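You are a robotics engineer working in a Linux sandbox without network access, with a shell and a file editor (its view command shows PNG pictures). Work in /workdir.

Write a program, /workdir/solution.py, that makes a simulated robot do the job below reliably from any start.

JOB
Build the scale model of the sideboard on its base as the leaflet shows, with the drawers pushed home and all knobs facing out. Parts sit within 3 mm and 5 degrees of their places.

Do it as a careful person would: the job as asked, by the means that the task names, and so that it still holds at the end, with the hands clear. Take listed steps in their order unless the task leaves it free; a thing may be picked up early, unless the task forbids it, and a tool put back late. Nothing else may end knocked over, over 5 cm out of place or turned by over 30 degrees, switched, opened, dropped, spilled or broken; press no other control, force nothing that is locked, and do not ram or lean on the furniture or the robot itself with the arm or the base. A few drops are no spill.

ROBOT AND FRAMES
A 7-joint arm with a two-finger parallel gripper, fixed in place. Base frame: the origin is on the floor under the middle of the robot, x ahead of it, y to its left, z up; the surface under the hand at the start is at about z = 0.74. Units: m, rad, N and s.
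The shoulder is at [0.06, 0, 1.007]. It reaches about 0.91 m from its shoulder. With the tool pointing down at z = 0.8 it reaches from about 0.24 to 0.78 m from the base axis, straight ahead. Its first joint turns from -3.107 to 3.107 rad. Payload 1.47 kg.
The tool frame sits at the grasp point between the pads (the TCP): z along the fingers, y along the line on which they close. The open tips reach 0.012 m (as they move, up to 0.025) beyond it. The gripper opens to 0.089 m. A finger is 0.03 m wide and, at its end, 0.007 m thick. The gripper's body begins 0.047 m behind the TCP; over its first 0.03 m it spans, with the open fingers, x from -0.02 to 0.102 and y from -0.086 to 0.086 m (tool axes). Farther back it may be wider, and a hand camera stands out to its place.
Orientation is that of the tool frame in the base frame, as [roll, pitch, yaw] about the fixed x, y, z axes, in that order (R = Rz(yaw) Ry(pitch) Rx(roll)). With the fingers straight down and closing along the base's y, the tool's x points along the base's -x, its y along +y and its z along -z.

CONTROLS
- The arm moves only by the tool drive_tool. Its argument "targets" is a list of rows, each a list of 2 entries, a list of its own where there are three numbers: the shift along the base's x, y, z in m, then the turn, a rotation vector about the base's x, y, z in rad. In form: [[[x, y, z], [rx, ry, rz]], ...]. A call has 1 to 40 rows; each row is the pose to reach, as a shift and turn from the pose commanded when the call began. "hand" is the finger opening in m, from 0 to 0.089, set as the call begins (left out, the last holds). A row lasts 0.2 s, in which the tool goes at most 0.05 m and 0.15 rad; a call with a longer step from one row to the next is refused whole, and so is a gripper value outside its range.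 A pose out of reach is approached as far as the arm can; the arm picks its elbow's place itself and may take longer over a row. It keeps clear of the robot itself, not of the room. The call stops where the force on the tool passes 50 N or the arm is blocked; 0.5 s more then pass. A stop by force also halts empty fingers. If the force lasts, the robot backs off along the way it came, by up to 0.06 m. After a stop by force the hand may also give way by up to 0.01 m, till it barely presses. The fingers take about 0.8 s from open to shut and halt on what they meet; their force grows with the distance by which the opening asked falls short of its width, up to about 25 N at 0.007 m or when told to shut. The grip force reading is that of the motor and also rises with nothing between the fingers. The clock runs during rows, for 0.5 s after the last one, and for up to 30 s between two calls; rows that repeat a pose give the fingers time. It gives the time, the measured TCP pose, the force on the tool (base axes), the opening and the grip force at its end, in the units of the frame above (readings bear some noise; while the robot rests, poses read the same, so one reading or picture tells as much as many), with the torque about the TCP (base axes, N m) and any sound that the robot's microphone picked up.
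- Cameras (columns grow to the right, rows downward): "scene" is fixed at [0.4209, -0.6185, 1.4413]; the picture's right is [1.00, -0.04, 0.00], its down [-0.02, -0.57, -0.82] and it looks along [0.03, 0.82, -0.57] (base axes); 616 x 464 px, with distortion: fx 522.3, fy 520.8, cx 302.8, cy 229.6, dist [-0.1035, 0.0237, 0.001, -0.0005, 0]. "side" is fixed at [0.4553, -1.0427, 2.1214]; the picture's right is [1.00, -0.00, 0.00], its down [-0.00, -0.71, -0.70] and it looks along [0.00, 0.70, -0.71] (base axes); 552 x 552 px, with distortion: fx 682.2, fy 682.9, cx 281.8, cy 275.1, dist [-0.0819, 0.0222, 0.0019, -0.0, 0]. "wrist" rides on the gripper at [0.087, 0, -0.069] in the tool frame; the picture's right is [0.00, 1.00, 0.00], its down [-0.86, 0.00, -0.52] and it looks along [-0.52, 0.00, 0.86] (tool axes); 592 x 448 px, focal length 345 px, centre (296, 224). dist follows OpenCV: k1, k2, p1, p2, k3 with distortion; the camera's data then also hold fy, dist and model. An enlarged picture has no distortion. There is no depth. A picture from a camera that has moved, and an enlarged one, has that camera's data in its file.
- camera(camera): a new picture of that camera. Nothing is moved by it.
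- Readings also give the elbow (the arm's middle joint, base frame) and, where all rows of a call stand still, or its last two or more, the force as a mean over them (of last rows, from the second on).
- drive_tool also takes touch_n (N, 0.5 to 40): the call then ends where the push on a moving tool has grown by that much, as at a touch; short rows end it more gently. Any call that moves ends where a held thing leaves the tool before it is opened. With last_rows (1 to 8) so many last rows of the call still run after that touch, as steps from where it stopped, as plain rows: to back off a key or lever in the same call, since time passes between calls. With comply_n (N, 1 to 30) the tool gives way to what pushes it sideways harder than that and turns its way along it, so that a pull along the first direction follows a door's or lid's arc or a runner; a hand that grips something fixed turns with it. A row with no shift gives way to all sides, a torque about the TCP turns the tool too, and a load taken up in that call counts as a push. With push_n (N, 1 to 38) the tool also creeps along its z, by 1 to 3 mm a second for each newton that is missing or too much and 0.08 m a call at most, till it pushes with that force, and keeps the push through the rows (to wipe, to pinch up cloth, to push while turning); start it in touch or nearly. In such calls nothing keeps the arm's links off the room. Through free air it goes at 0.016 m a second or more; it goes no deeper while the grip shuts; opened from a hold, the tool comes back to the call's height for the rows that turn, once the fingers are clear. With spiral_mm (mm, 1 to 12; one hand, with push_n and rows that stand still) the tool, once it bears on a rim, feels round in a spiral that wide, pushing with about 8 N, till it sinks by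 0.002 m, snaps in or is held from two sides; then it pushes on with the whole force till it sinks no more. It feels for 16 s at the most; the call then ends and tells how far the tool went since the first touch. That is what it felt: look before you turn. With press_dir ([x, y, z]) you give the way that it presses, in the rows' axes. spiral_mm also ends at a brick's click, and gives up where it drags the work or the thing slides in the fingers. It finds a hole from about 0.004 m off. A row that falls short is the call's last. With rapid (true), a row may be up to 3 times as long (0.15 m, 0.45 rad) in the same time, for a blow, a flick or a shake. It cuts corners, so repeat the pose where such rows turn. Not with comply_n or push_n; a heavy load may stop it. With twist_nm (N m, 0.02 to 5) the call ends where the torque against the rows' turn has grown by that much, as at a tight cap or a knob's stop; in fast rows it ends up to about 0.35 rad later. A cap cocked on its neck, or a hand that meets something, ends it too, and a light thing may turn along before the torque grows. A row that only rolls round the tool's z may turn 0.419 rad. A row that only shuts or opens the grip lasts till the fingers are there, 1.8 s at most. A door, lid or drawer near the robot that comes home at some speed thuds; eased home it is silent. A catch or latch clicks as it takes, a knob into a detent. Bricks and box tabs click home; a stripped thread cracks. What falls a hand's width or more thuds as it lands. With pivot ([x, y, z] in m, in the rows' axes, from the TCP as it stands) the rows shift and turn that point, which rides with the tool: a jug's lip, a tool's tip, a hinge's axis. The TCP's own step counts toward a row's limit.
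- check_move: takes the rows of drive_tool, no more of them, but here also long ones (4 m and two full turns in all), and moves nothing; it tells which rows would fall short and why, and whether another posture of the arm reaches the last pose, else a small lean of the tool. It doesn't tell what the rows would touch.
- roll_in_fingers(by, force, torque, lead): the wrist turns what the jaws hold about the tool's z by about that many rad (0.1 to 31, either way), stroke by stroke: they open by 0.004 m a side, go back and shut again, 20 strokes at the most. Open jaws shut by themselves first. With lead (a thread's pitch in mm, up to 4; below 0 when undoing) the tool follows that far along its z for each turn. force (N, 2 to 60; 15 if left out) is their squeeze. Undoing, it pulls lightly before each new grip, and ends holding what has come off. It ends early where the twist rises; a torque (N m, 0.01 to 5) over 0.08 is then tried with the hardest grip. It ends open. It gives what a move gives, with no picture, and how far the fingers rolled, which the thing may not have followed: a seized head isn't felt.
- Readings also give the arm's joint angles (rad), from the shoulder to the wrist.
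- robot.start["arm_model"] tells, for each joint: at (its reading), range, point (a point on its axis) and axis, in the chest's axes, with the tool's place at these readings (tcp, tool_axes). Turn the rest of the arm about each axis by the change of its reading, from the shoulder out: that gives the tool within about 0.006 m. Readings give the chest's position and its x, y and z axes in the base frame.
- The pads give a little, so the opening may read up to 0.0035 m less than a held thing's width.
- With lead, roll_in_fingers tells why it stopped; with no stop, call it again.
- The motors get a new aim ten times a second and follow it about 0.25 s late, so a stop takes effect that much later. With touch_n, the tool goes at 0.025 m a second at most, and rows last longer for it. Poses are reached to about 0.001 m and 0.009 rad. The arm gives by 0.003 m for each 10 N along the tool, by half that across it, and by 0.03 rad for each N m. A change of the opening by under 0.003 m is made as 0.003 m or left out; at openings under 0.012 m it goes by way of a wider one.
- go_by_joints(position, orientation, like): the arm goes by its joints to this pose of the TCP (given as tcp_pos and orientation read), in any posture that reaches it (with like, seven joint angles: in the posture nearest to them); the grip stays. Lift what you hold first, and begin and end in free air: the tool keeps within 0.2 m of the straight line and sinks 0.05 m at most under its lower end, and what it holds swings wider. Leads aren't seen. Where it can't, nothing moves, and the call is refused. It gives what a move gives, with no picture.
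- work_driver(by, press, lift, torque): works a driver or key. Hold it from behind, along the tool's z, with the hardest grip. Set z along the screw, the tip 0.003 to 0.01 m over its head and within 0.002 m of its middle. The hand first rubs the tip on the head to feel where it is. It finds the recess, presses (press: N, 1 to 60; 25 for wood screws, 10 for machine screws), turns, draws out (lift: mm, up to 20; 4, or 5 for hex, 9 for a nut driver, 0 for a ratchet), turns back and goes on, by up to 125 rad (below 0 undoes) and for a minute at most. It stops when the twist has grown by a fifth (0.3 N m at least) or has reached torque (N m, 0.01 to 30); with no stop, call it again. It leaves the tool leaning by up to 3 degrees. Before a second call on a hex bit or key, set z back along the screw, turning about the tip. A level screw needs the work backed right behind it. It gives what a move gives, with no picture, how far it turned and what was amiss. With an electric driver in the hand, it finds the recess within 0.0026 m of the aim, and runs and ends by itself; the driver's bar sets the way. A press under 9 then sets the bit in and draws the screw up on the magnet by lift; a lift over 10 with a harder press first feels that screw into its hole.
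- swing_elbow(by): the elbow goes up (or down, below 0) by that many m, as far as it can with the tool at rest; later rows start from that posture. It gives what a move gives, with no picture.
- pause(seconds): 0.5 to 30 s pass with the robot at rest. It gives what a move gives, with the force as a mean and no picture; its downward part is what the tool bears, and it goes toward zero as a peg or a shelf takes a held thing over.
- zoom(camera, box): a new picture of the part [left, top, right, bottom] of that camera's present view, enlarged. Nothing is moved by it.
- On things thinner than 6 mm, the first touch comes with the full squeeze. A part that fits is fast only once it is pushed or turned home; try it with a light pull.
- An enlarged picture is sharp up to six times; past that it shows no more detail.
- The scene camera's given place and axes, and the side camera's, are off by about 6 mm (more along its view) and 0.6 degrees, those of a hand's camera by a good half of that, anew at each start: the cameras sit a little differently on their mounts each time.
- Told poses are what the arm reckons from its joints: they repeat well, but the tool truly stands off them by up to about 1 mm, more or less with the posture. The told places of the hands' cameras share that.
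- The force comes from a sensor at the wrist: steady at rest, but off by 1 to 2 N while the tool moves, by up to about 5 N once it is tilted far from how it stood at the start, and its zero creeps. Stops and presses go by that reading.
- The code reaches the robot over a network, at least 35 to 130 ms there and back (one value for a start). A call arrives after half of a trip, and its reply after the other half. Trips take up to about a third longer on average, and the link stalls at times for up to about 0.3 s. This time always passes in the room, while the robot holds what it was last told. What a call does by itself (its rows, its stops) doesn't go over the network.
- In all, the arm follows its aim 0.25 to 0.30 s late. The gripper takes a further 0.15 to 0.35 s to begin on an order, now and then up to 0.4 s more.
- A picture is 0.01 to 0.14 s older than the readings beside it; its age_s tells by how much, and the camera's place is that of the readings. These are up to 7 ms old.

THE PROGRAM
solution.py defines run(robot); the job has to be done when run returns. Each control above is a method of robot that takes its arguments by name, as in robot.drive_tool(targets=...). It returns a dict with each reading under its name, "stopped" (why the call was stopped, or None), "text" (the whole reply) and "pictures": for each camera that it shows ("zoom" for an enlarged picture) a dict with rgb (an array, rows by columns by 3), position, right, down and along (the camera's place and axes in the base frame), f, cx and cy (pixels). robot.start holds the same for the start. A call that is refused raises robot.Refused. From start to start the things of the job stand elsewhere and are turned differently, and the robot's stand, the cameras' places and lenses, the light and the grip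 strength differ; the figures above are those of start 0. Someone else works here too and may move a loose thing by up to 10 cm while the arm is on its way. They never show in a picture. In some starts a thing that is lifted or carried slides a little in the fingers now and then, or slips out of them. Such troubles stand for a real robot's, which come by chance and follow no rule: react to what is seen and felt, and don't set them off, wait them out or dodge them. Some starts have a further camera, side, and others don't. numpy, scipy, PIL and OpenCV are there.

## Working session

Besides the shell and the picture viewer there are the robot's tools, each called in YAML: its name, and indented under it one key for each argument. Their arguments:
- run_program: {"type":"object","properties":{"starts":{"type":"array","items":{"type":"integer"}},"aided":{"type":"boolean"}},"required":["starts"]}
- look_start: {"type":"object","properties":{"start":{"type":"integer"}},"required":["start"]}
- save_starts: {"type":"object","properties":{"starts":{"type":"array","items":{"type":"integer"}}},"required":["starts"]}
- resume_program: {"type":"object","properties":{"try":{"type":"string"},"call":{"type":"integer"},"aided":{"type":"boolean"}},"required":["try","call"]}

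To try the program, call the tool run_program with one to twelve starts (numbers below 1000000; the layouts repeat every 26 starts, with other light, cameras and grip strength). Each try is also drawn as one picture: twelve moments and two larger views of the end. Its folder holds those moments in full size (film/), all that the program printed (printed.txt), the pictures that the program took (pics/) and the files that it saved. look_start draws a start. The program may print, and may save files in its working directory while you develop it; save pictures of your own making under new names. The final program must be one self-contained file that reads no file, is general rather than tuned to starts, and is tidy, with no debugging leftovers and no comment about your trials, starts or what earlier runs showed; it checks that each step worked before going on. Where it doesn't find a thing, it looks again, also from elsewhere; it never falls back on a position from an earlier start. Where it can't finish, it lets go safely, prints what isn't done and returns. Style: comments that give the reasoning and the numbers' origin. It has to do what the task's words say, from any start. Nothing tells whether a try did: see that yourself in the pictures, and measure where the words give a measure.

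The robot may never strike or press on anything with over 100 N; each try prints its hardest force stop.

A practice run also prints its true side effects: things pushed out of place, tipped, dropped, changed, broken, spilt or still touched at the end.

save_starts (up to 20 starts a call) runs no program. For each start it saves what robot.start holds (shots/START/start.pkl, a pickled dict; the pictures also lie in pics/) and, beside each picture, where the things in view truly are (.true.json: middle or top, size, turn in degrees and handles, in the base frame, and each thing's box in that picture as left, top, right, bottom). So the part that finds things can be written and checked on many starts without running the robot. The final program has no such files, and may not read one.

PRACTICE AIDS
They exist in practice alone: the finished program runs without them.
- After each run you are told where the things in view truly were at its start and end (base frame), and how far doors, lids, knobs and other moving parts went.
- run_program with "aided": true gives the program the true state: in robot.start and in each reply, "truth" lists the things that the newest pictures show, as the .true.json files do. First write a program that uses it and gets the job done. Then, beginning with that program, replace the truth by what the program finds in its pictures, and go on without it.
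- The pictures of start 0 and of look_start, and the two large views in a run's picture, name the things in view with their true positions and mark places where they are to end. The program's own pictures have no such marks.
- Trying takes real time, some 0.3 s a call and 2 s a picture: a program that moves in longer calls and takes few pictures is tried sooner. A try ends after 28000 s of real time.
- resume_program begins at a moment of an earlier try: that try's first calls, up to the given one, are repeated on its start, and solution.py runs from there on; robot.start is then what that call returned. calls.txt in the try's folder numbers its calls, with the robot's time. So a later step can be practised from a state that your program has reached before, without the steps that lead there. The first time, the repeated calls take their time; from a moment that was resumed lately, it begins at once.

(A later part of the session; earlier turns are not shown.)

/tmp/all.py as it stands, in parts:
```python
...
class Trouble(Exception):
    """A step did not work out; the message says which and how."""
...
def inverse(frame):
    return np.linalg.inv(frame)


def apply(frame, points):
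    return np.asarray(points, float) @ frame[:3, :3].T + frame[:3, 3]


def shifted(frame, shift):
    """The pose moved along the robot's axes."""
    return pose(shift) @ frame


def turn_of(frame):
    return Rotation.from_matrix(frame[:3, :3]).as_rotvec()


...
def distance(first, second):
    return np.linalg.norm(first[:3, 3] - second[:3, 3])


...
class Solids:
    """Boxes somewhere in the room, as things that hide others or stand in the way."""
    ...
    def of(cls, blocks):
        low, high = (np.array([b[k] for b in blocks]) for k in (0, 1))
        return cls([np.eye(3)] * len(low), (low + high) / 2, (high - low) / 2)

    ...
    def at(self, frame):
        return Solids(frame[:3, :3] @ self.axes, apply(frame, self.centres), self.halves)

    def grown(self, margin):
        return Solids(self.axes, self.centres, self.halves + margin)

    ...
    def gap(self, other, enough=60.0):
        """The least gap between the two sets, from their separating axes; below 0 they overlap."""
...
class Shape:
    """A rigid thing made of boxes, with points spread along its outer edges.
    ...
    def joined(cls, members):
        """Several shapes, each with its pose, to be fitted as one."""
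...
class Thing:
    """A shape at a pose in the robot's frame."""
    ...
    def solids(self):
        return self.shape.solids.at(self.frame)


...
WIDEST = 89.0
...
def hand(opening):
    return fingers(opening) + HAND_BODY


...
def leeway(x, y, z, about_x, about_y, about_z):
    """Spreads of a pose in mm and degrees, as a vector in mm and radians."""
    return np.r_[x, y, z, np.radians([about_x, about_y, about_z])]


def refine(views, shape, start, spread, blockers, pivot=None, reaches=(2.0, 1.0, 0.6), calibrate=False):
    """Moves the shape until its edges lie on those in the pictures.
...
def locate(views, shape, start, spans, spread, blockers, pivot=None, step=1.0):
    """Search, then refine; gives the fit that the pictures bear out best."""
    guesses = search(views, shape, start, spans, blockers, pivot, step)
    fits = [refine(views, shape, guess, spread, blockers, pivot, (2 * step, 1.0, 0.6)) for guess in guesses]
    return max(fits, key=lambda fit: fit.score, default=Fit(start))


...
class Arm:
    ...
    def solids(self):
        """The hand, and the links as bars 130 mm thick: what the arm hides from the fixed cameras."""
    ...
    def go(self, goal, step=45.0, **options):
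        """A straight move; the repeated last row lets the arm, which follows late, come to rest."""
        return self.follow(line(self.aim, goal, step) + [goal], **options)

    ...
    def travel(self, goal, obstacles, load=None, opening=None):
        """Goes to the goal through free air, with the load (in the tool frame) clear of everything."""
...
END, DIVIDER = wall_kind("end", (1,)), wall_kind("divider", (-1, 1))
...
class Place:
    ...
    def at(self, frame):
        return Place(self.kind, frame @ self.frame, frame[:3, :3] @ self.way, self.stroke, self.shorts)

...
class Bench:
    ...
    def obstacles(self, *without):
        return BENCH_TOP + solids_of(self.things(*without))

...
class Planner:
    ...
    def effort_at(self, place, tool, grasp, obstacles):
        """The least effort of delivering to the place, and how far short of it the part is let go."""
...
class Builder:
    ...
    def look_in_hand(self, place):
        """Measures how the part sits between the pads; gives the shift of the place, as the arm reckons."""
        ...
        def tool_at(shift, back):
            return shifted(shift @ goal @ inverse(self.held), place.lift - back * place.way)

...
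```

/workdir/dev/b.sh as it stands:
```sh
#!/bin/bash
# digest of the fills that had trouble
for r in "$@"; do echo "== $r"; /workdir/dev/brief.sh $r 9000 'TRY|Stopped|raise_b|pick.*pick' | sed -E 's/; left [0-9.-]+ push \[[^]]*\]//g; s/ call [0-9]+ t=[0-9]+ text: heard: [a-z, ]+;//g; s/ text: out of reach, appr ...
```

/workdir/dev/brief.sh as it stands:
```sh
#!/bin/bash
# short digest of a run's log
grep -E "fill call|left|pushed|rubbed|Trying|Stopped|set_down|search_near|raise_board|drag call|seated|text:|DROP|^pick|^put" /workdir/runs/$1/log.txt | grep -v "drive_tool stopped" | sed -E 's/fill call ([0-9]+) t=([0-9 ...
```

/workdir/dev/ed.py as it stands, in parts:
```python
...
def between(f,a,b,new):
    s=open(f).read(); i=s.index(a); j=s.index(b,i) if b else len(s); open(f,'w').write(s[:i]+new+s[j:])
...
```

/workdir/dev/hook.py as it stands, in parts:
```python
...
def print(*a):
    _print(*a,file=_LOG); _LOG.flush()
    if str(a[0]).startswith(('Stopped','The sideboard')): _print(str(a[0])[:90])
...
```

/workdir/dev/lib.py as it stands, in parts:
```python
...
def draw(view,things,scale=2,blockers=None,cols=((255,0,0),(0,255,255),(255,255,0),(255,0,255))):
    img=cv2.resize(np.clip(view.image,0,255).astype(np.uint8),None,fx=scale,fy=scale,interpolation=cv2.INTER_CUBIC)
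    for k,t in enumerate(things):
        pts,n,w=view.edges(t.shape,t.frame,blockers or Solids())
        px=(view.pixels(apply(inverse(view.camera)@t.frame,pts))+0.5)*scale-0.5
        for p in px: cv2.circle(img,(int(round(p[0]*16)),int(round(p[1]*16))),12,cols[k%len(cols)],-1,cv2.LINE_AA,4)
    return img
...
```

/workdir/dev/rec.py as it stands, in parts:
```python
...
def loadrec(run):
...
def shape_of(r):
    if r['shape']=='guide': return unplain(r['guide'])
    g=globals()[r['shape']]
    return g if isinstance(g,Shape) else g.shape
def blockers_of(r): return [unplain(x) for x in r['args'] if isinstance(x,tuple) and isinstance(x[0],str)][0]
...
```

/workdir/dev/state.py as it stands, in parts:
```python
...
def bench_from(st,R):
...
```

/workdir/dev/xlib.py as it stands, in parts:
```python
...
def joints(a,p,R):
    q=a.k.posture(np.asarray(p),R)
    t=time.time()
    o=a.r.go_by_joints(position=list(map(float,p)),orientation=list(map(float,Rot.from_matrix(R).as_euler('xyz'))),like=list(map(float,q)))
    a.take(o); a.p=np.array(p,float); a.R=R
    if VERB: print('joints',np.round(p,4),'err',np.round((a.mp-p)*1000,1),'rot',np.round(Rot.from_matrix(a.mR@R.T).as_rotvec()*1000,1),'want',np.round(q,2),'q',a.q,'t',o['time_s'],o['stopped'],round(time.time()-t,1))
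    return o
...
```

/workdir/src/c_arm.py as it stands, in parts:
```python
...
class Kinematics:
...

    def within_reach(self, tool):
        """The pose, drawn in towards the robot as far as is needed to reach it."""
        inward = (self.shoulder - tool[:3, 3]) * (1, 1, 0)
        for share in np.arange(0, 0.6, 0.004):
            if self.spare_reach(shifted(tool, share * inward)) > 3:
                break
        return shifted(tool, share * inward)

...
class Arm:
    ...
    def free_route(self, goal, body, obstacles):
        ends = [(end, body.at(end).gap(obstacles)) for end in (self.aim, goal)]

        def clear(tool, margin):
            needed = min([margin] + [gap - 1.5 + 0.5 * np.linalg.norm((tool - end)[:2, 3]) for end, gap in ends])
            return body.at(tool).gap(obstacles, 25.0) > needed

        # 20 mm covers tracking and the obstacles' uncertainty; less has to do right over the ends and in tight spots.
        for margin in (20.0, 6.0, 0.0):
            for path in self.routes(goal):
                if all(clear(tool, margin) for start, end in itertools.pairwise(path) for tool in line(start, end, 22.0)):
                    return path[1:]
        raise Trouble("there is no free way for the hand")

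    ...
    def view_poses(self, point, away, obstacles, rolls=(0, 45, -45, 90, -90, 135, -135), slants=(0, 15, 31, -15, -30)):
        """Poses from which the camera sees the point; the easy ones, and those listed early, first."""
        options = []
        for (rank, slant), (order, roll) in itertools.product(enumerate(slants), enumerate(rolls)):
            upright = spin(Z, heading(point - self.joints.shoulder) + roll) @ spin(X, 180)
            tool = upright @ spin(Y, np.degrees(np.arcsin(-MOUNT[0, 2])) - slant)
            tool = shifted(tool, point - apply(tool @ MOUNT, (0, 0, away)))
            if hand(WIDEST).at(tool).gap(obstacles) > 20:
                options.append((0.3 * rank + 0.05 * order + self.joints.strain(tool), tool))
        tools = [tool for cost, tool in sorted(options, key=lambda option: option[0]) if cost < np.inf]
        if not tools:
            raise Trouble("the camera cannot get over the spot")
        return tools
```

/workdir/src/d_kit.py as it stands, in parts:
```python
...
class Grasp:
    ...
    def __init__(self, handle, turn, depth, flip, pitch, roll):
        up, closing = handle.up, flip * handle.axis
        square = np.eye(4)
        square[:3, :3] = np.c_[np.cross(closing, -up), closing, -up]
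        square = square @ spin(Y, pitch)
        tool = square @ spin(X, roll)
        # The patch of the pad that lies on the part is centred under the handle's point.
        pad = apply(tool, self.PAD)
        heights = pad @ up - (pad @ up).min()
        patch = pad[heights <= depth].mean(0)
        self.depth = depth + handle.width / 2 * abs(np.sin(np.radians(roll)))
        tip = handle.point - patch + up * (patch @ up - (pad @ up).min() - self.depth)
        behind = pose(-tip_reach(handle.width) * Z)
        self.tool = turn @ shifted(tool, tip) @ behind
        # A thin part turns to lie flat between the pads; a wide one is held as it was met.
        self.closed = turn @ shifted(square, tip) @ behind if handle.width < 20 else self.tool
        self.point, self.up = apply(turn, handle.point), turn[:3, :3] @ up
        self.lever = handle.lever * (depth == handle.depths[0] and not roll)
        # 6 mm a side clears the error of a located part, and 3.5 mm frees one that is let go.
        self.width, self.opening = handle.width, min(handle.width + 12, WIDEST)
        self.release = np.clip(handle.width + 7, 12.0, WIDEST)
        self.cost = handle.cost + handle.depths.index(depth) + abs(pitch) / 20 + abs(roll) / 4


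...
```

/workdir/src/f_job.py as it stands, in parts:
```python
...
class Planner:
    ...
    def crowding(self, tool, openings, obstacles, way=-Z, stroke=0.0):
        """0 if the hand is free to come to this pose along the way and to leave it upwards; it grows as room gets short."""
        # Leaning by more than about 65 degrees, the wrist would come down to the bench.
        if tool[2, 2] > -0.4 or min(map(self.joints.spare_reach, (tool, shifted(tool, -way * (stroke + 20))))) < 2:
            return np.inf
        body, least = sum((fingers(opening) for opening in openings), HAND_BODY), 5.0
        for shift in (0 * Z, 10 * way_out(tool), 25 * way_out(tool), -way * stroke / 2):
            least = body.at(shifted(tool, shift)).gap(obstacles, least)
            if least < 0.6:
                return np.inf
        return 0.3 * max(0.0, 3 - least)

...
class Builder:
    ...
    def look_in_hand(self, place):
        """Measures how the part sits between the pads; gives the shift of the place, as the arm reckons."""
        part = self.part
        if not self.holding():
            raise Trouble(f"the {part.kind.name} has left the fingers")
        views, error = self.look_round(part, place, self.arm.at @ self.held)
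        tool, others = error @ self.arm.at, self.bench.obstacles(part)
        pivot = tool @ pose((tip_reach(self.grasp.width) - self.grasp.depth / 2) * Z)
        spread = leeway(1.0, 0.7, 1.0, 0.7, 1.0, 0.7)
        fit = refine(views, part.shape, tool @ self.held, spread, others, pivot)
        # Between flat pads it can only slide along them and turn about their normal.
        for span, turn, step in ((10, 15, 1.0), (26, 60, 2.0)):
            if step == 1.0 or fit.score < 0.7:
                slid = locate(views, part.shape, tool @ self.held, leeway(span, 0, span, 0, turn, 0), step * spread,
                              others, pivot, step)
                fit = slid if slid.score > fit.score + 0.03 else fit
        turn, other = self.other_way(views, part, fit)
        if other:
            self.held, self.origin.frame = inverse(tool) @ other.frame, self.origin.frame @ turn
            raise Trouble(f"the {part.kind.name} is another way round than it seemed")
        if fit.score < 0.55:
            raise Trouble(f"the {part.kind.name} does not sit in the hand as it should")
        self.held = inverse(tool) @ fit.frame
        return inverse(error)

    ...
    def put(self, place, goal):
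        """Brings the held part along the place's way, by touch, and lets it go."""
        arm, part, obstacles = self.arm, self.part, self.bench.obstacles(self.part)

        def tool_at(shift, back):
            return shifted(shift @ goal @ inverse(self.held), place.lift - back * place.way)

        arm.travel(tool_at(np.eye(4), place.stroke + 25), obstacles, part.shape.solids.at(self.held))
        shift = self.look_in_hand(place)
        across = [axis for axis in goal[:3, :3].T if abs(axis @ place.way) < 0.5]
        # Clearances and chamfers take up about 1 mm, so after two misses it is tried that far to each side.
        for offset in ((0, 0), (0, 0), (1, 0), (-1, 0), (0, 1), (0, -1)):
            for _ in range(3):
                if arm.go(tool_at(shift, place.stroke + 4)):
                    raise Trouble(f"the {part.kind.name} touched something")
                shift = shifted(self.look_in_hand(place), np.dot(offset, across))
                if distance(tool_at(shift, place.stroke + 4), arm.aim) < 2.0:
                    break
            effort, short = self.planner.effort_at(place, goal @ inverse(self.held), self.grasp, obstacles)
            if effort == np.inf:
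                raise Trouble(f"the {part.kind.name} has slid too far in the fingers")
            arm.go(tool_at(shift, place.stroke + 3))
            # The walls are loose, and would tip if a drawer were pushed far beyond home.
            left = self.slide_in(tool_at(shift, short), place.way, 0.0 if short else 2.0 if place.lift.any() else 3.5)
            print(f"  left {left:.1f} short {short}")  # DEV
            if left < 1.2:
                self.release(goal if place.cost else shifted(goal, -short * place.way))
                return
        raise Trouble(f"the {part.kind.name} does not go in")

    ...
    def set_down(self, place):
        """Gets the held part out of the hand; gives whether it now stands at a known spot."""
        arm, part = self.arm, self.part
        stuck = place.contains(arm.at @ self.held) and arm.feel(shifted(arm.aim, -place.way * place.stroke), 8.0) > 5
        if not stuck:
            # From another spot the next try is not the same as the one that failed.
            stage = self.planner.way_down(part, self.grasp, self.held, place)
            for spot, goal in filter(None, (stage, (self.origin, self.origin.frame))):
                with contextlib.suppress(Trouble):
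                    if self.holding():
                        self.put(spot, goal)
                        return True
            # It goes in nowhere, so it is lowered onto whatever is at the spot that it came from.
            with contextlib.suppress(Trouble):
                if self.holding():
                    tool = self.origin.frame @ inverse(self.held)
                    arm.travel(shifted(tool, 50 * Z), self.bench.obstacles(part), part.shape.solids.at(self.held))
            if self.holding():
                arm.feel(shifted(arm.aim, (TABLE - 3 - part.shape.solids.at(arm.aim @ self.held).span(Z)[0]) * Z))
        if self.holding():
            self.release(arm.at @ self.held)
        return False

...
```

```bash
cd /workdir && cat > /tmp/e.py <<'E'
from dev.ed import *
sub(C,'''    def within_reach(self, tool):''','''    def forearm(self, tool):
        """A bar from the wrist halfway to the shoulder. The elbow may swing to the side, but is never much lower."""
        wrist = apply(tool, -self.behind * Z)
        back = self.shoulder - wrist
        return Solids(np.linalg.qr(np.c_[back, Z, X])[0], wrist + back / 4, (np.linalg.norm(back) / 4 + 40, 65, 100))

    def within_reach(self, tool):''')
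sub(C,'''        ends = [(end, body.at(end).gap(obstacles)) for end in (self.aim, goal)]

        def clear(tool, margin):
            needed = min([margin] + [gap - 1.5 + 0.5 * np.linalg.norm((tool - end)[:2, 3]) for end, gap in ends])
            return body.at(tool).gap(obstacles, 25.0) > needed
''','''        def room(tool):
            return (body.at(tool) + self.joints.forearm(tool)).gap(obstacles, 25.0)

        def clear(tool, margin):
            return room(tool) > min([margin] + [gap - 1.5 + 0.5 * np.linalg.norm((tool - end)[:2, 3]) for end, gap in ends])

        ends = [(end, room(end)) for end in (self.aim, goal)]''')
sub(C,"            if hand(WIDEST).at(tool).gap(obstacles) > 20:","            if (hand(WIDEST).at(tool) + self.joints.forearm(tool)).gap(obstacles) > 20:")
sub(F,'''            if least < 0.6:
                return np.inf
        return 0.3 * max(0.0, 3 - least)''','''            if least < 0.6:
                return np.inf
        return 0.3 * max(0.0, 3 - least) if self.joints.forearm(tool).gap(obstacles, 10.0) > 5 else np.inf''')
sub(D,'''        # A thin part turns to lie flat between the pads; a wide one is held as it was met.
        self.closed = turn @ shifted(square, tip) @ behind if handle.width < 20 else self.tool
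''','''        # A thin part turns to lie flat between the pads; a wide one mostly stays as it was met.
        self.flat = turn @ shifted(square, tip) @ behind
        self.closed = self.flat if handle.width < 20 else self.tool
''')
between(F,"        # Between flat pads it can only slide","        turn, other = self.other_way",'''        # Once flat between the pads, it can only slide along them and turn about their normal.
        flat = inverse(self.grasp.flat)
        for held, span, turn, step in ((self.held, 10, 15, 1.0), (flat, 10, 15, 1.0), (flat, 26, 60, 2.0)):
            if held is self.held or fit.score < 0.7:
                slid = locate(views, part.shape, tool @ held, leeway(span, 0, span, 0, turn, 0), step * spread,
                              others, pivot, step)
                # A wide search finds a few edges by chance, at a pose in which the others are hidden.
                fit = slid if slid.score > fit.score + 0.03 and (step == 1.0 or slid.evidence > 12) else fit
''')
between(F,"        arm.travel(tool_at(np.eye(4), place.stroke + 25)","            arm.go(tool_at(shift, place.stroke + 3))",'''        def let_go_at():
            effort, short = self.planner.effort_at(place, goal @ inverse(self.held), self.grasp, obstacles)
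            if effort == np.inf:
                raise Trouble(f"the {part.kind.name} has slid too far in the fingers")
            return short

        let_go_at()
        arm.travel(tool_at(np.eye(4), place.stroke + 25), obstacles, part.shape.solids.at(self.held))
        shift, short = self.look_in_hand(place), let_go_at()
        across = [axis for axis in goal[:3, :3].T if abs(axis @ place.way) < 0.5]
        # Clearances and chamfers take up about 1 mm, so after two misses it is tried that far to each side.
        for offset in ((0, 0), (0, 0), (1, 0), (-1, 0), (0, 1), (0, -1)):
            for _ in range(3):
                if arm.go(tool_at(shift, place.stroke + 4)):
                    raise Trouble(f"the {part.kind.name} touched something")
                shift, short = shifted(self.look_in_hand(place), np.dot(offset, across)), let_go_at()
                if distance(tool_at(shift, place.stroke + 4), arm.aim) < 2.0:
                    break
''')
sub(F,'''                    tool = self.origin.frame @ inverse(self.held)
                    arm.travel(shifted(tool, 50 * Z), self.bench.obstacles(part), part.shape.solids.at(self.held))''','''                    arm.travel(shifted(self.origin.frame @ self.grasp.tool, 50 * Z), self.bench.obstacles(part),
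                               part.shape.solids.at(self.held))''')
E
PYTHONPATH=. python3 /tmp/e.py; W=800 dev/b.sh 030_start5{4,5,7,8,9}
```

```text
== 030_start54
[300] wide backboard:;pick@302 tilt 1 c0.00 w 4 d 16 left 90.2; left 91.0; left 90.8; left 91.4; left 91.1; left 1.5;TRY: the wide backboard does not go in.;set_down@357  left 0.5;pick@375 tilt 0 c0.00 w 4 d 16 left 91.2; left 1.1;seat 0.4 0.99/67
[402] narrow backboard:;pick@404 tilt 1 c0.00 w 4 d 16 left 91.5; left 91.6; left 91.2; left 1.3; left 91.3; left 1.5;TRY: the narrow backboard does not go in.;set_down@472  left 1.1;pick@490 tilt 0 c0.00 w 4 d 16 left 1.1;seat 0.2 0.96/59
[519] narrow backboard:;DROP 9; found@221 697 239 742;TRY: no narrow backboard ...; found@231 697 239 742;TRY: no narrow backboard ...; found@241 697 239 742
[584] narrow backboard:;TRY: no narrow backboard ...; found@251 697 239 742;TRY: no narrow backboard ...; found@261 697 239 743;Stopped: no narrow backboard ...
== 030_start55
[266] wide backboard:;DROP 11; found@120 533 -120 784;pick@294 tilt 172 c2.00 w 4 d 6 left 90.6; left 0.8;seat 0.5 0.92/66;seat 0.4 0.97/138;seat 0.2 0.96/207
[332] wide backboard:;DROP 2; found@150 485 -391 792;pick@361 tilt 178 c0.00 w 4 d 16 left 0.5;seat 0.1 0.93/65;seat 0.1 0.96/140;seat 0.6 0.97/208
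[391] narrow backboard:;DROP 2; found@177 372 -389 792;pick@420 tilt 0 c0.00 w 4 d 16 left 0.5;seat 0.2 0.99/59;seat 0.2 0.99/121;seat 0.2 0.97/182
[529] drawer:;TRY: the drawer is not where it was.; found@237 675 -460 760;pick@553 tilt 0 c0.90 w 5 d 12 left -2.0;seat 0.8 0.87/197;seat 0.8 0.87/424;seat 0.7 0.89/648
[582] door:;DROP 19; found@263 356 3 757;raise_board@611 flat False tilt 6;pick@614 tilt 35 c0.00 w 4 d 16;TRY: the fingers did not close on the door.; found@274 358 5 757;DROP 9; found@285 392 -228 753;TRY: no door ...; found@295 392 -228 753;TRY: no door ...; found@305 392 -228 753
[700] door:;TRY: no door ...; found@315 358 5 756;TRY: no door ...; found@325 358 5 757
[738] door:;TRY: no door ...; found@335 358 5 756;TRY: no door ...; found@345 358 5 757;Stopped: no door ...
== 030_start57
[276] wide backboard:;pick@279 tilt 1 c0.00 w 4 d 16;TRY: the part slipped out of the fingers.; found@123 425 -283 792;DROP 6; found@134 480 -277 801;pick@333 tilt 49 c4.25 w 4 d 16 left -1.3;pick@355 tilt 0 c0.00 w 4 d 16 left 1.1;seat 0.6 0.97/65;seat 0.7 0.98/126;seat 0.4 0.95/202
[431] narrow backboard:;DROP 5; found@191 503 -224 756;drag@460 narrow backboard by [ 21. -21. 0.] turn 0;TRY: the narrow backboard is not where it was.; found@203 503 -225 756;drag@487 narrow backboard by [ 21. -21. 0.] turn 0;TRY: the narrow backboard is not where it was.; found@215 504 -225 756;drag@513 narrow backboard by [ 22. -22. 1.] turn 1;TRY: the narrow backboard is not where it was.; found@227 504 -225 756;drag@539 narrow backboard by [ 21. -22. 1.] turn 1;TRY: the narrow backboard is not where it was.; found@239 504 -225 756;drag@566 narrow backboard by [ 21. -21. 0.] turn 0;TRY: the narrow backboard is not where it was.; found@251 504 -225 756
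[590] narrow backboard:;drag@593 narrow backboard by [ 21. -21. 0.] turn 0;TRY: the narrow backboard is not where it was.; found@263 504 -225 756;drag@620 narrow backboard by [ 22. -21. 0.] turn 1;TRY: the narrow backboard is not where it was.; found@275 504 -225 756;drag@647 narrow backboard by [ 21. -21. 0.] turn 1;TRY: the narrow backboard is not where it was.; found@287 504 -225 756;drag@674 narrow backboard by [ 21. -21. 0.] turn 0;TRY: the narrow backboard is not where it was.; found@299 504 -225 756;drag@701 narrow backboard by [ 21. -21. 0.] turn 0;TRY: the narrow backboard is not where it was.; found@311 504 -226 756;Stopped: the narrow backboard is not where it was.
== 030_start58
[266] wide backboard:;DROP 8; found@123 698 437 743;pick@298 tilt 0 c0.00 w 4 d 16 left 91.1; left 1.1;seat 0.2 0.90/66
[326] wide backboard:;TRY: no wide backboard ...; found@146 697 437 743;TRY: no wide backboard ...; found@156 697 437 743
[368] narrow backboard:;DROP 29; found@167 568 313 781;TRY: the narrow backboard is not where it was.; found@178 568 313 782;TRY: the narrow backboard is not where it was.; found@189 False; found@212 False; found@235 568 313 781;TRY: the narrow backboard is not where it was.; found@246 False; found@269 568 313 781;raise_board@596 flat False tilt 5;pick@599 tilt 35 c0.00 w 4 d 16;TRY: the fingers did not close on the narrow backboard.; found@281 568 312 781;TRY: the narrow backboard is not where it was.; found@292 False; found@315 568 312 781;TRY: the narrow backboard is not where it was.; found@326 False; found@349 568 312 781
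[778] wide backboard:;TRY: no wide backboard ...; found@369 697 437 744;TRY: no wide backboard ...; found@379 697 437 744;Stopped: no wide backboard ...
== 030_start59
[287] wide backboard:;DROP 9; found@136 637 174 878;pick@316 tilt 36 c0.40 w 4 d 16 left 0.9;seat 0.2 0.98/65;seat 0.2 0.99/139;seat 0.3 0.99/211
[346] narrow backboard:;DROP 7; found@163 625 41 758;DROP 13; found@174 473 429 742;drag@402 narrow backboard by [21. 21. 0.] turn 0;drag@411 narrow backboard by [-30. 20. 0.] turn 53;TRY: the narrow backboard is not where it was.; found@188 477 444 742;drag@437 narrow backboard by [-25. 15. -0.] turn 47;TRY: the narrow backboard is not where it was.; found@200 472 448 742;drag@463 narrow backboard by [-19. 11. -0.] turn 42;TRY: the narrow backboard is not where it was.; found@212 469 451 742;drag@489 narrow backboard by [-17. 8. 0.] turn 38;TRY: the narrow backboard is not where it was.; found@224 468 453 742;drag@515 narrow backboard by [-16. 5. -0.] turn 36;TRY: the narrow backboard is not where it was.; found@236 464 453 742
[539] narrow backboard:;drag@541 narrow backboard by [-12. 6. -0.] turn 32;TRY: the narrow backboard is not where it was.; found@248 463 455 742;drag@567 narrow backboard by [-11. 4. -0.] turn 31;TRY: the narrow backboard is not where it was.; found@260 462 456 742;drag@595 narrow backboard by [-10. 3. -0.] turn 30;TRY: the narrow backboard is not where it was.; found@272 460 455 742;drag@621 narrow backboard by [-8. 5. 0.] turn 29;TRY: the narrow backboard is not where it was.; found@284 460 455 742;drag@647 narrow backboard by [-8. 4. -1.] turn 29;TRY: the narrow backboard is not where it was.; found@296 458 454 742
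[671] narrow backboard:;drag@673 narrow backboard by [-6. 5. -1.] turn 28;TRY: the narrow backboard is not where it was.; found@308 457 453 742;drag@699 narrow backboard by [-5. 6. 0.] turn 27;TRY: the narrow backboard is not where it was.; found@320 457 455 742;drag@725 narrow backboard by [-4. 4. -0.] turn 27;TRY: the narrow backboard is not where it was.; found@332 456 455 742;drag@751 narrow backboard by [-4. 4. -0.] turn 26;TRY: the narrow backboard is not where it was.; found@344 456 455 742;drag@777 narrow backboard by [-3. 4. -1.] turn 25;TRY: the narrow backboard is not where it was.; found@356 455 454 742;Stopped: the narrow backboard is not where it was.
```

```bash
cd /workdir && sed -n '/fill call 300/,/set_down/p' runs/030_start54/log.txt | cut -c1-150 | grep -v "stopped in row" | head -48; dev/brief.sh 027_start54 200 backboard; grep -h "lens" runs/0{27,30}_start54/log.txt | head -30 | sed -n '1p;$p'
```

```text
fill call 300 t=465 cpu=87: ===== wide backboard lens (-3.9 -0.3 0.8 | -0.1 0.1 0.2)
    #170 come_over locate WIDE_BOARD pics [135] score 0.90 shown 44 d=(0.5 -0.7 0.0 | -0.3 0.0 0.2)
pick call 302 t=469 cpu=87: wide backboard at (683.9 140.4 793.4 | 0.5 -0.6 -45.0) tilt 1 cost 0.00 w 4 d 16 tool [ 13. 639. 846. 122.   0.  -1.]
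put call 306 t=476 cpu=87: (123.0 35.0 44.5 | -0.0 -0.0 0.0) w=4.0 q=[ 0.2  0.7  0.1  1.4 -0.   1.1 -2.1]
    #171 look_round refine guide pics [136] score 0.82 shown 231 d=(0.6 0.5 -0.2 | 0.0 -0.0 0.0)
    #172 look_round refine guide pics [137] score 0.94 shown 454 d=(0.5 -0.1 -0.1 | 0.0 0.0 -0.1)
    #173 look_round refine guide pics [138] score 0.95 shown 566 d=(0.4 -0.0 -0.0 | 0.0 0.0 -0.1)
    #174 look_in_hand refine WIDE_BOARD pics [136, 137, 138] score 0.94 shown 149 d=(-2.4 0.1 1.1 | -0.3 0.6 0.4)
    #175 look_in_hand locate WIDE_BOARD pics [136, 137, 138] score 0.94 shown 148 d=(-2.9 -0.2 1.5 | -0.3 0.6 0.4)
    #176 look_round refine guide pics [139] score 0.79 shown 214 d=(0.4 0.2 -0.2 | 0.0 -0.0 0.0)
    #177 look_round refine guide pics [140] score 0.92 shown 446 d=(0.5 -0.1 -0.1 | 0.0 0.0 -0.1)
    #178 look_round refine guide pics [141] score 0.93 shown 567 d=(0.5 0.3 -0.0 | 0.0 0.0 -0.1)
    #179 look_in_hand refine WIDE_BOARD pics [139, 140, 141] score 0.94 shown 147 d=(-0.3 -0.3 0.2 | 0.0 -0.0 -0.1)
    #180 look_in_hand locate WIDE_BOARD pics [139, 140, 141] score 0.94 shown 147 d=(-0.3 -0.3 0.2 | 0.0 -0.0 -0.1)
  left 90.2 push [ 0.4 -0.3 -3.2]
  left 90.2 short 0.0
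    #181 look_round refine guide pics [142] score 0.82 shown 219 d=(0.6 0.3 -0.2 | 0.0 -0.0 0.1)
    #182 look_round refine guide pics [143] score 0.92 shown 446 d=(0.5 -0.1 -0.1 | 0.0 0.0 -0.1)
    #183 look_round refine guide pics [144] score 0.93 shown 567 d=(0.5 0.3 -0.0 | 0.0 0.0 -0.0)
    #184 look_in_hand refine WIDE_BOARD pics [142, 143, 144] score 0.92 shown 148 d=(0.0 -0.1 -0.2 | -0.1 -0.1 -0.0)
    #185 look_in_hand locate WIDE_BOARD pics [142, 143, 144] score 0.92 shown 148 d=(0.0 -0.1 -0.2 | -0.1 -0.1 -0.0)
  left 91.0 push [-0.3  0.2 -3.8]
  left 91.0 short 0.0
    #186 look_round refine guide pics [145] score 0.85 shown 213 d=(0.5 0.3 -0.2 | 0.0 -0.0 0.1)
    #187 look_round refine guide pics [146] score 0.93 shown 446 d=(0.5 -0.1 -0.1 | 0.0 0.0 -0.1)
    #188 look_round refine guide pics [147] score 0.92 shown 567 d=(0.5 0.3 -0.0 | 0.0 0.0 -0.0)
    #189 look_in_hand refine WIDE_BOARD pics [145, 146, 147] score 0.92 shown 147 d=(-0.0 0.1 0.2 | 0.1 0.1 0.0)
    #190 look_in_hand locate WIDE_BOARD pics [145, 146, 147] score 0.91 shown 147 d=(0.3 0.3 -0.3 | 0.2 1.1 0.1)
  left 90.8 push [-0.  -0.3 -3.2]
  left 90.8 short 0.0
    #191 look_round refine guide pics [148] score 0.81 shown 217 d=(0.6 0.1 -0.2 | 0.0 -0.0 0.0)
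    #192 look_round refine guide pics [149] score 0.94 shown 446 d=(0.5 -0.1 -0.1 | 0.0 0.0 -0.1)
    #193 look_round refine guide pics [150] score 0.93 shown 567 d=(0.5 0.3 -0.0 | 0.0 0.0 -0.1)
    #194 look_in_hand refine WIDE_BOARD pics [148, 149, 150] score 0.95 shown 146 d=(0.1 -0.0 -0.1 | -0.1 -0.1 0.0)
    #195 look_in_hand locate WIDE_BOARD pics [148, 149, 150] score 0.95 shown 146 d=(0.1 -0.0 -0.1 | -0.1 -0.1 0.0)
    #196 look_round refine guide pics [151] score 0.83 shown 210 d=(0.4 0.1 -0.2 | 0.0 -0.0 0.1)
    #197 look_round refine guide pics [152] score 0.94 shown 446 d=(0.4 -0.1 -0.1 | 0.0 0.0 -0.1)
    #198 look_round refine guide pics [153] score 0.93 shown 567 d=(0.5 0.3 -0.0 | 0.0 0.0 -0.1)
    #199 look_in_hand refine WIDE_BOARD pics [151, 152, 153] score 0.93 shown 145 d=(0.0 -0.1 -0.0 | -0.0 -0.0 0.0)
    #200 look_in_hand locate WIDE_BOARD pics [151, 152, 153] score 0.93 shown 145 d=(0.0 -0.1 -0.0 | -0.0 -0.0 0.0)
  left 91.4 push [-0.2 -0.5 -3.1]
  left 91.4 short 0.0
    #201 look_round refine guide pics [154] score 0.77 shown 218 d=(0.3 0.4 -0.1 | 0.0 -0.0 0.0)
    #202 look_round refine guide pics [155] score 0.92 shown 448 d=(0.4 -0.1 -0.1 | 0.0 0.0 -0.1)
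    #203 look_round refine guide pics [156] score 0.93 shown 568 d=(0.5 0.3 -0.0 | 0.0 0.0 -0.0)
    #204 look_in_hand refine WIDE_BOARD pics [154, 155, 156] score 0.91 shown 147 d=(-0.7 0.0 0.7 | 0.0 0.1 -0.0)
    #205 look_in_hand locate WIDE_BOARD pics [154, 155, 156] score 0.90 shown 148 d=(-0.9 -0.1 0.9 | -0.0 0.0 -0.0)
  left 91.1 push [ 0.4  0.4 -3.3]
[271] wide backboard:;pick@273 tilt 0 cost 0.00 w 4 d 16;put; left 91.0 push [-0.2 0.1 -3.2]; left 91.0; left 1.4 push [-0.1 -1.5 -3.6]; left 1.4 push [ 0.1 -1. -3.7]; left 1.1;seat 0.3 1.00/64 proud 
[306] wide backboard:;pick@308 tilt 1 cost 0.00 w 4 d 16;put; left 90.8 push [-0.2 -0.2 -3.5]; left 90.8; left 1.5 push [ 0.2 -1.4 -4. ]; left 1.4 push [ 0.1 -1.5 -3.8]; left 1.4 push [ 0.4 -1.3 -3.8]
[366] narrow backboard:;pick@368 tilt 0 cost 0.00 w 4 d 16;put; left 90.9 push [-0.3 -0.4 -3.4]; left 90.9; left 90.1 push [-0.1 0.1 0.1]; left 90.9 push [ 0.1 -0.7 -3.1]; left 90.9; left 91.5 push [-
[425] narrow backboard:;pick@427 tilt 0 cost 0.00 w 4 d 16;put; left 91.7 push [-0.5 -0.5 -3.5]; left 91.7; left 91.7 push [-0.2 -0.2 -3.4]; left 91.7; left 91.2 push [ 0.2 -0.3 -3.6]; left 91.2; left
fill call 54 t=134 cpu=61: ===== end lens (-4.0 -0.5 1.1 | -0.1 0.1 0.2)
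fill call 260 t=411 cpu=82: ===== wide backboard lens (-3.9 -0.3 0.8 | -0.1 0.1 0.2)
```

```bash
cd /workdir && cat > dev/big.py <<'E'
from dev.rec import *
run=sys.argv[1]; V,rec,R=loadrec(run); r=rec[int(sys.argv[2])]
ims=[draw(v,[Thing(shape_of(r),r['frame']),Thing(shape_of(r),r['start'])],2,blockers_of(r)) for v in V.of(r)[-3:]]
ims=[cv2.resize(i,(int(i.shape[1]*800/i.shape[0]),800)) for i in ims]
sel=[int(a) for a in sys.argv[3:]] or range(len(ims))
cv2.imwrite('v/a.png',np.hstack([ims[k] for k in sel])[...,::-1])
E
dev/py -m dev.big 030_start54 174 1 2
```

```text
(no output)
```

View /workdir/v/a.png

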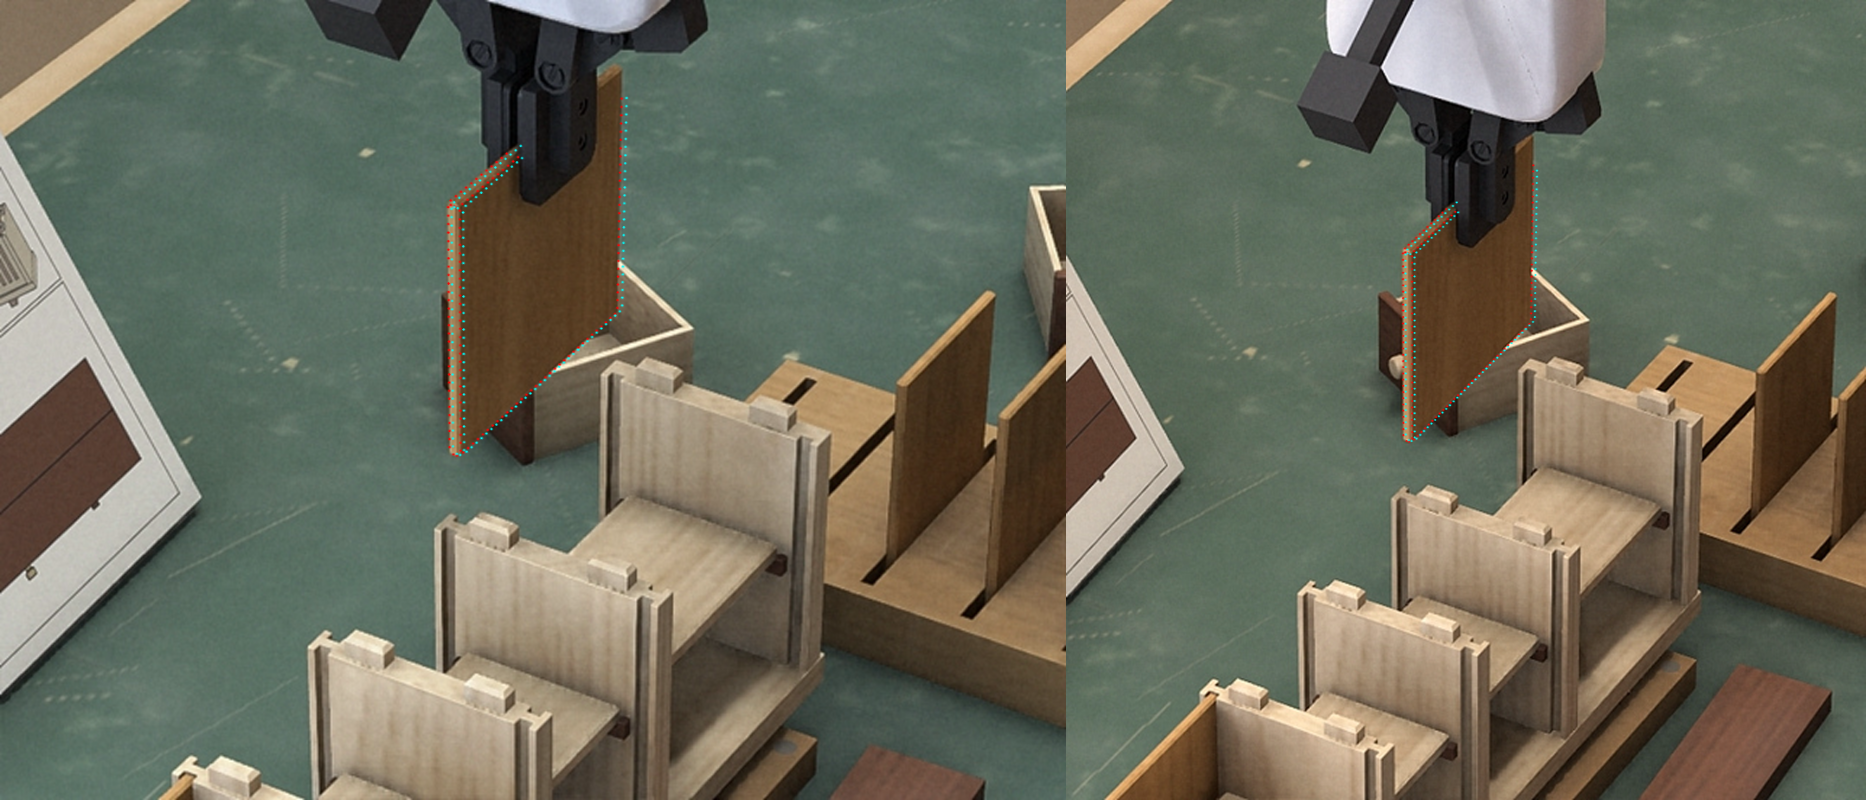

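```bash
cd /workdir && dev/py -m dev.big 030_start54 176 0; cp v/a.png v/b.png; dev/py -m dev.big 030_start54 179 0; dev/py - <<'E'
import cv2,numpy as np
cv2.imwrite('v/a.png',np.hstack([cv2.imread('v/b.png'),cv2.imread('v/a.png')]))
from dev.rec import *
V,rec,R=loadrec('030_start54')
for i in (171,176,177,178):
    r=rec[i]; vs=V.of(r); 
    for name,sp in (('as is',leeway(1,1,.3,.03,.03,.15)),('free',leeway(3,3,3,1,1,1))):
        f=refine(vs,shape_of(r),r['start'],sp,blockers_of(r),r['start'],(3,2,1,0.6)); print(i,name,'%.2f'%f.score,ps(inverse(r['start'])@f.frame))
print(R['start']['arm_model'].keys(), [(v['f'],v['c']) for v in R['views'][:2]])
E
```

```text
Traceback (most recent call last):
  File "/workdir/dev/big.py", line 3, in <module>
    ims=[draw(v,[Thing(shape_of(r),r['frame']),Thing(shape_of(r),r['start'])],2,blockers_of(r)) for v in V.of(r)[-3:]]
         ~~~~^^^^^^^^^^^^^^^^^^^^^^^^^^^^^^^^^^^^^^^^^^^^^^^^^^^^^^^^^^^^^^^^^^^^^^^^^^^^^^^^^^
  File "/workdir/dev/lib.py", line 24, in draw
    pts,n,w=view.edges(t.shape,t.frame,blockers or Solids())
            ~~~~~~~~~~^^^^^^^^^^^^^^^^^^^^^^^^^^^^^^^^^^^^^^
  File "/tmp/all.py", line 329, in edges
    towards = inverse(to_camera)[:3, 3] - shape.points
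                                          ^^^^^^^^^^^^
AttributeError: 'NoneType' object has no attribute 'points'
Traceback (most recent call last):
  File "<stdin>", line 8, in <module>
  File "/tmp/all.py", line 439, in refine
    points, normals, weights = view.edges(shape, frame, blockers)
                               ~~~~~~~~~~^^^^^^^^^^^^^^^^^^^^^^^^
  File "/tmp/all.py", line 329, in edges
    towards = inverse(to_camera)[:3, 3] - shape.points
                                          ^^^^^^^^^^^^
AttributeError: 'NoneType' object has no attribute 'points'
```

View /workdir/v/a.png

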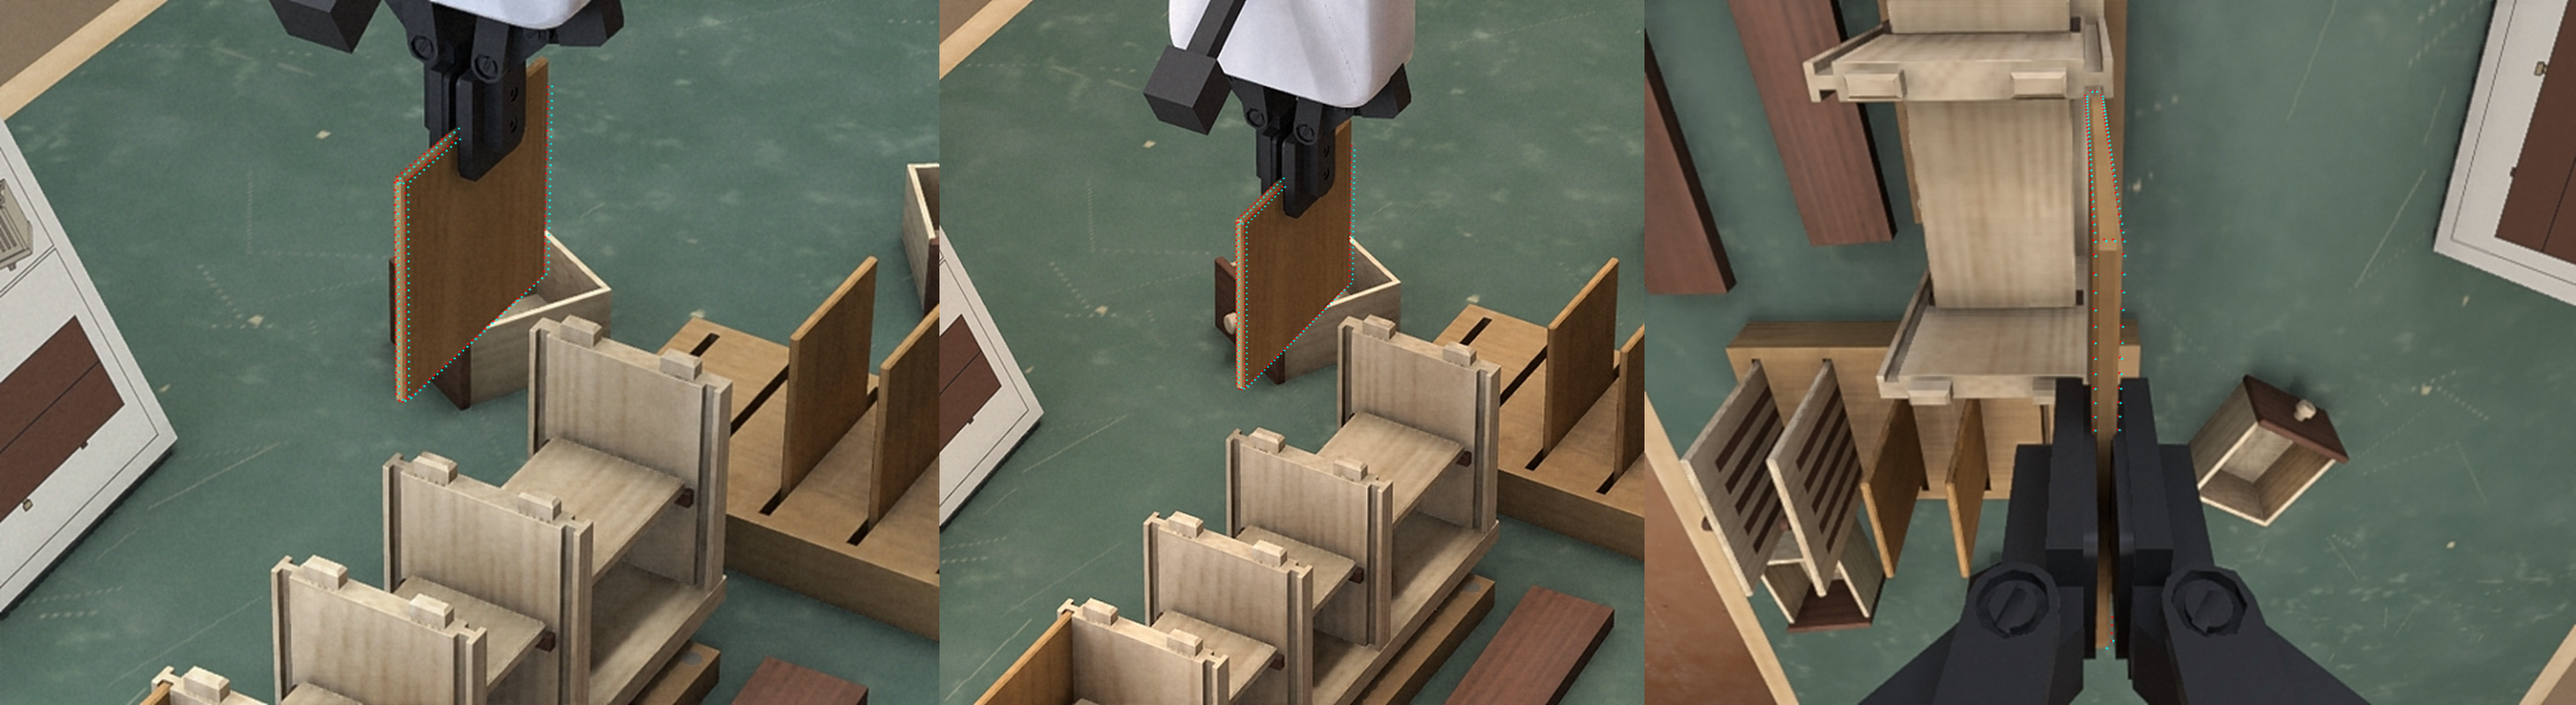

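```bash
cd /workdir && cat > /tmp/t.py <<'E'
from dev.state import *
V,rec,R=loadrec('030_start54')
st=[s for s in R['states']][10]; b=bench_from(st,R)
ims=[]
for i in (176,177,178):
    r=rec[i]; vs=V.of(r); pl=r['start']
    guides=[b.base]+[w for w in b.parts if w.seated and w.kind in (END,DIVIDER)]
    guide=Shape.joined([(t.shape,inverse(pl)@t.frame) for t in guides])
    for name,sp in (('as is',leeway(1,1,.3,.03,.03,.15)),('shift',leeway(3,3,3,.03,.03,.15)),('free',leeway(3,3,3,1,1,1))):
        f=refine(vs,guide,pl,sp,blockers_of(r),pl,(3,2,1,0.6)); print(i,name,'%.2f'%f.score,ps(inverse(pl)@f.frame), np.degrees(turn_of(inverse(pl)@f.frame)).round(2))
    if i==176: ims.append(draw(vs[0],[Thing(guide,r['frame'])],3,blockers_of(r))[:900,100:1300])
    for w in guides[1:]:
        f=refine(vs,w.shape,w.frame,leeway(1,1,.3,.1,.1,.3),b.obstacles(w)+blockers_of(r).grown(-1),pl); 
        f=refine(vs,w.shape,w.frame,leeway(1,1,.3,.1,.1,.3),b.obstacles(w),pl); print('   wall',apply(inverse(b.base.frame),w.frame[:3,3]).round(0),'%.2f/%d'%(f.score,f.shown),((f.frame-w.frame)[:3,3]@pl[:3,:3]).round(2)) if f.shown>10 else 0
cv2.imwrite('v/a.png',ims[0][...,::-1])
print([ps(o) for o in R['lenses']])
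E
dev/py /tmp/t.py
```

```text
176 as is 0.78 (0.4 0.2 -0.2 | 0.0 -0.0 0.0) [ 0.   -0.    0.01]
176 shift 0.80 (0.5 0.1 -0.6 | 0.0 -0.0 0.0) [ 0.   -0.01  0.03]
176 free 0.82 (0.8 0.1 -0.6 | 0.2 -0.4 0.0) [ 0.22 -0.35  0.04]
   wall [72.  0. 45.] 0.76/115 [ 0.37  0.27 -0.13]
   wall [174.   0.  45.] 0.63/132 [ 0.27  0.28 -0.05]
177 as is 0.92 (0.5 -0.1 -0.1 | 0.0 0.0 -0.1) [ 0.01  0.02 -0.07]
177 shift 0.94 (1.5 0.4 -0.8 | 0.0 0.0 -0.1) [ 0.01  0.01 -0.1 ]
177 free 0.93 (0.7 0.0 -0.3 | 0.1 0.1 -0.1) [ 0.06  0.1  -0.07]
   wall [72.  0. 45.] 0.91/144 [ 0.28 -0.1   0.02]
   wall [ 0.  0. 45.] 0.94/107 [ 0.45 -0.06  0.08]
   wall [174.   0.  45.] 0.87/155 [ 0.17 -0.36 -0.02]
   wall [-72.   0.  45.] 0.98/32 [0.65 0.08 0.16]
178 as is 0.92 (0.5 0.3 -0.0 | 0.0 0.0 -0.1) [ 0.    0.02 -0.06]
178 shift 0.94 (1.8 0.9 -1.1 | 0.0 0.0 -0.1) [ 0.    0.01 -0.08]
178 free 0.93 (1.0 0.5 -0.5 | 0.0 0.1 -0.1) [ 0.05  0.08 -0.06]
   wall [72.  0. 45.] 0.92/153 [0.32 0.28 0.05]
   wall [ 0.  0. 45.] 0.93/148 [0.49 0.31 0.11]
   wall [174.   0.  45.] 0.88/157 [0.21 0.08 0.02]
   wall [-72.   0.  45.] 0.91/91 [0.53 0.48 0.14]
['(-3.9 -0.3 0.8 | -0.1 0.1 0.2)', '(-5.7 -0.1 -9.2 | 0.3 -0.2 -0.7)', '(-7.3 -1.6 0.2 | -0.3 0.1 0.4)']
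```

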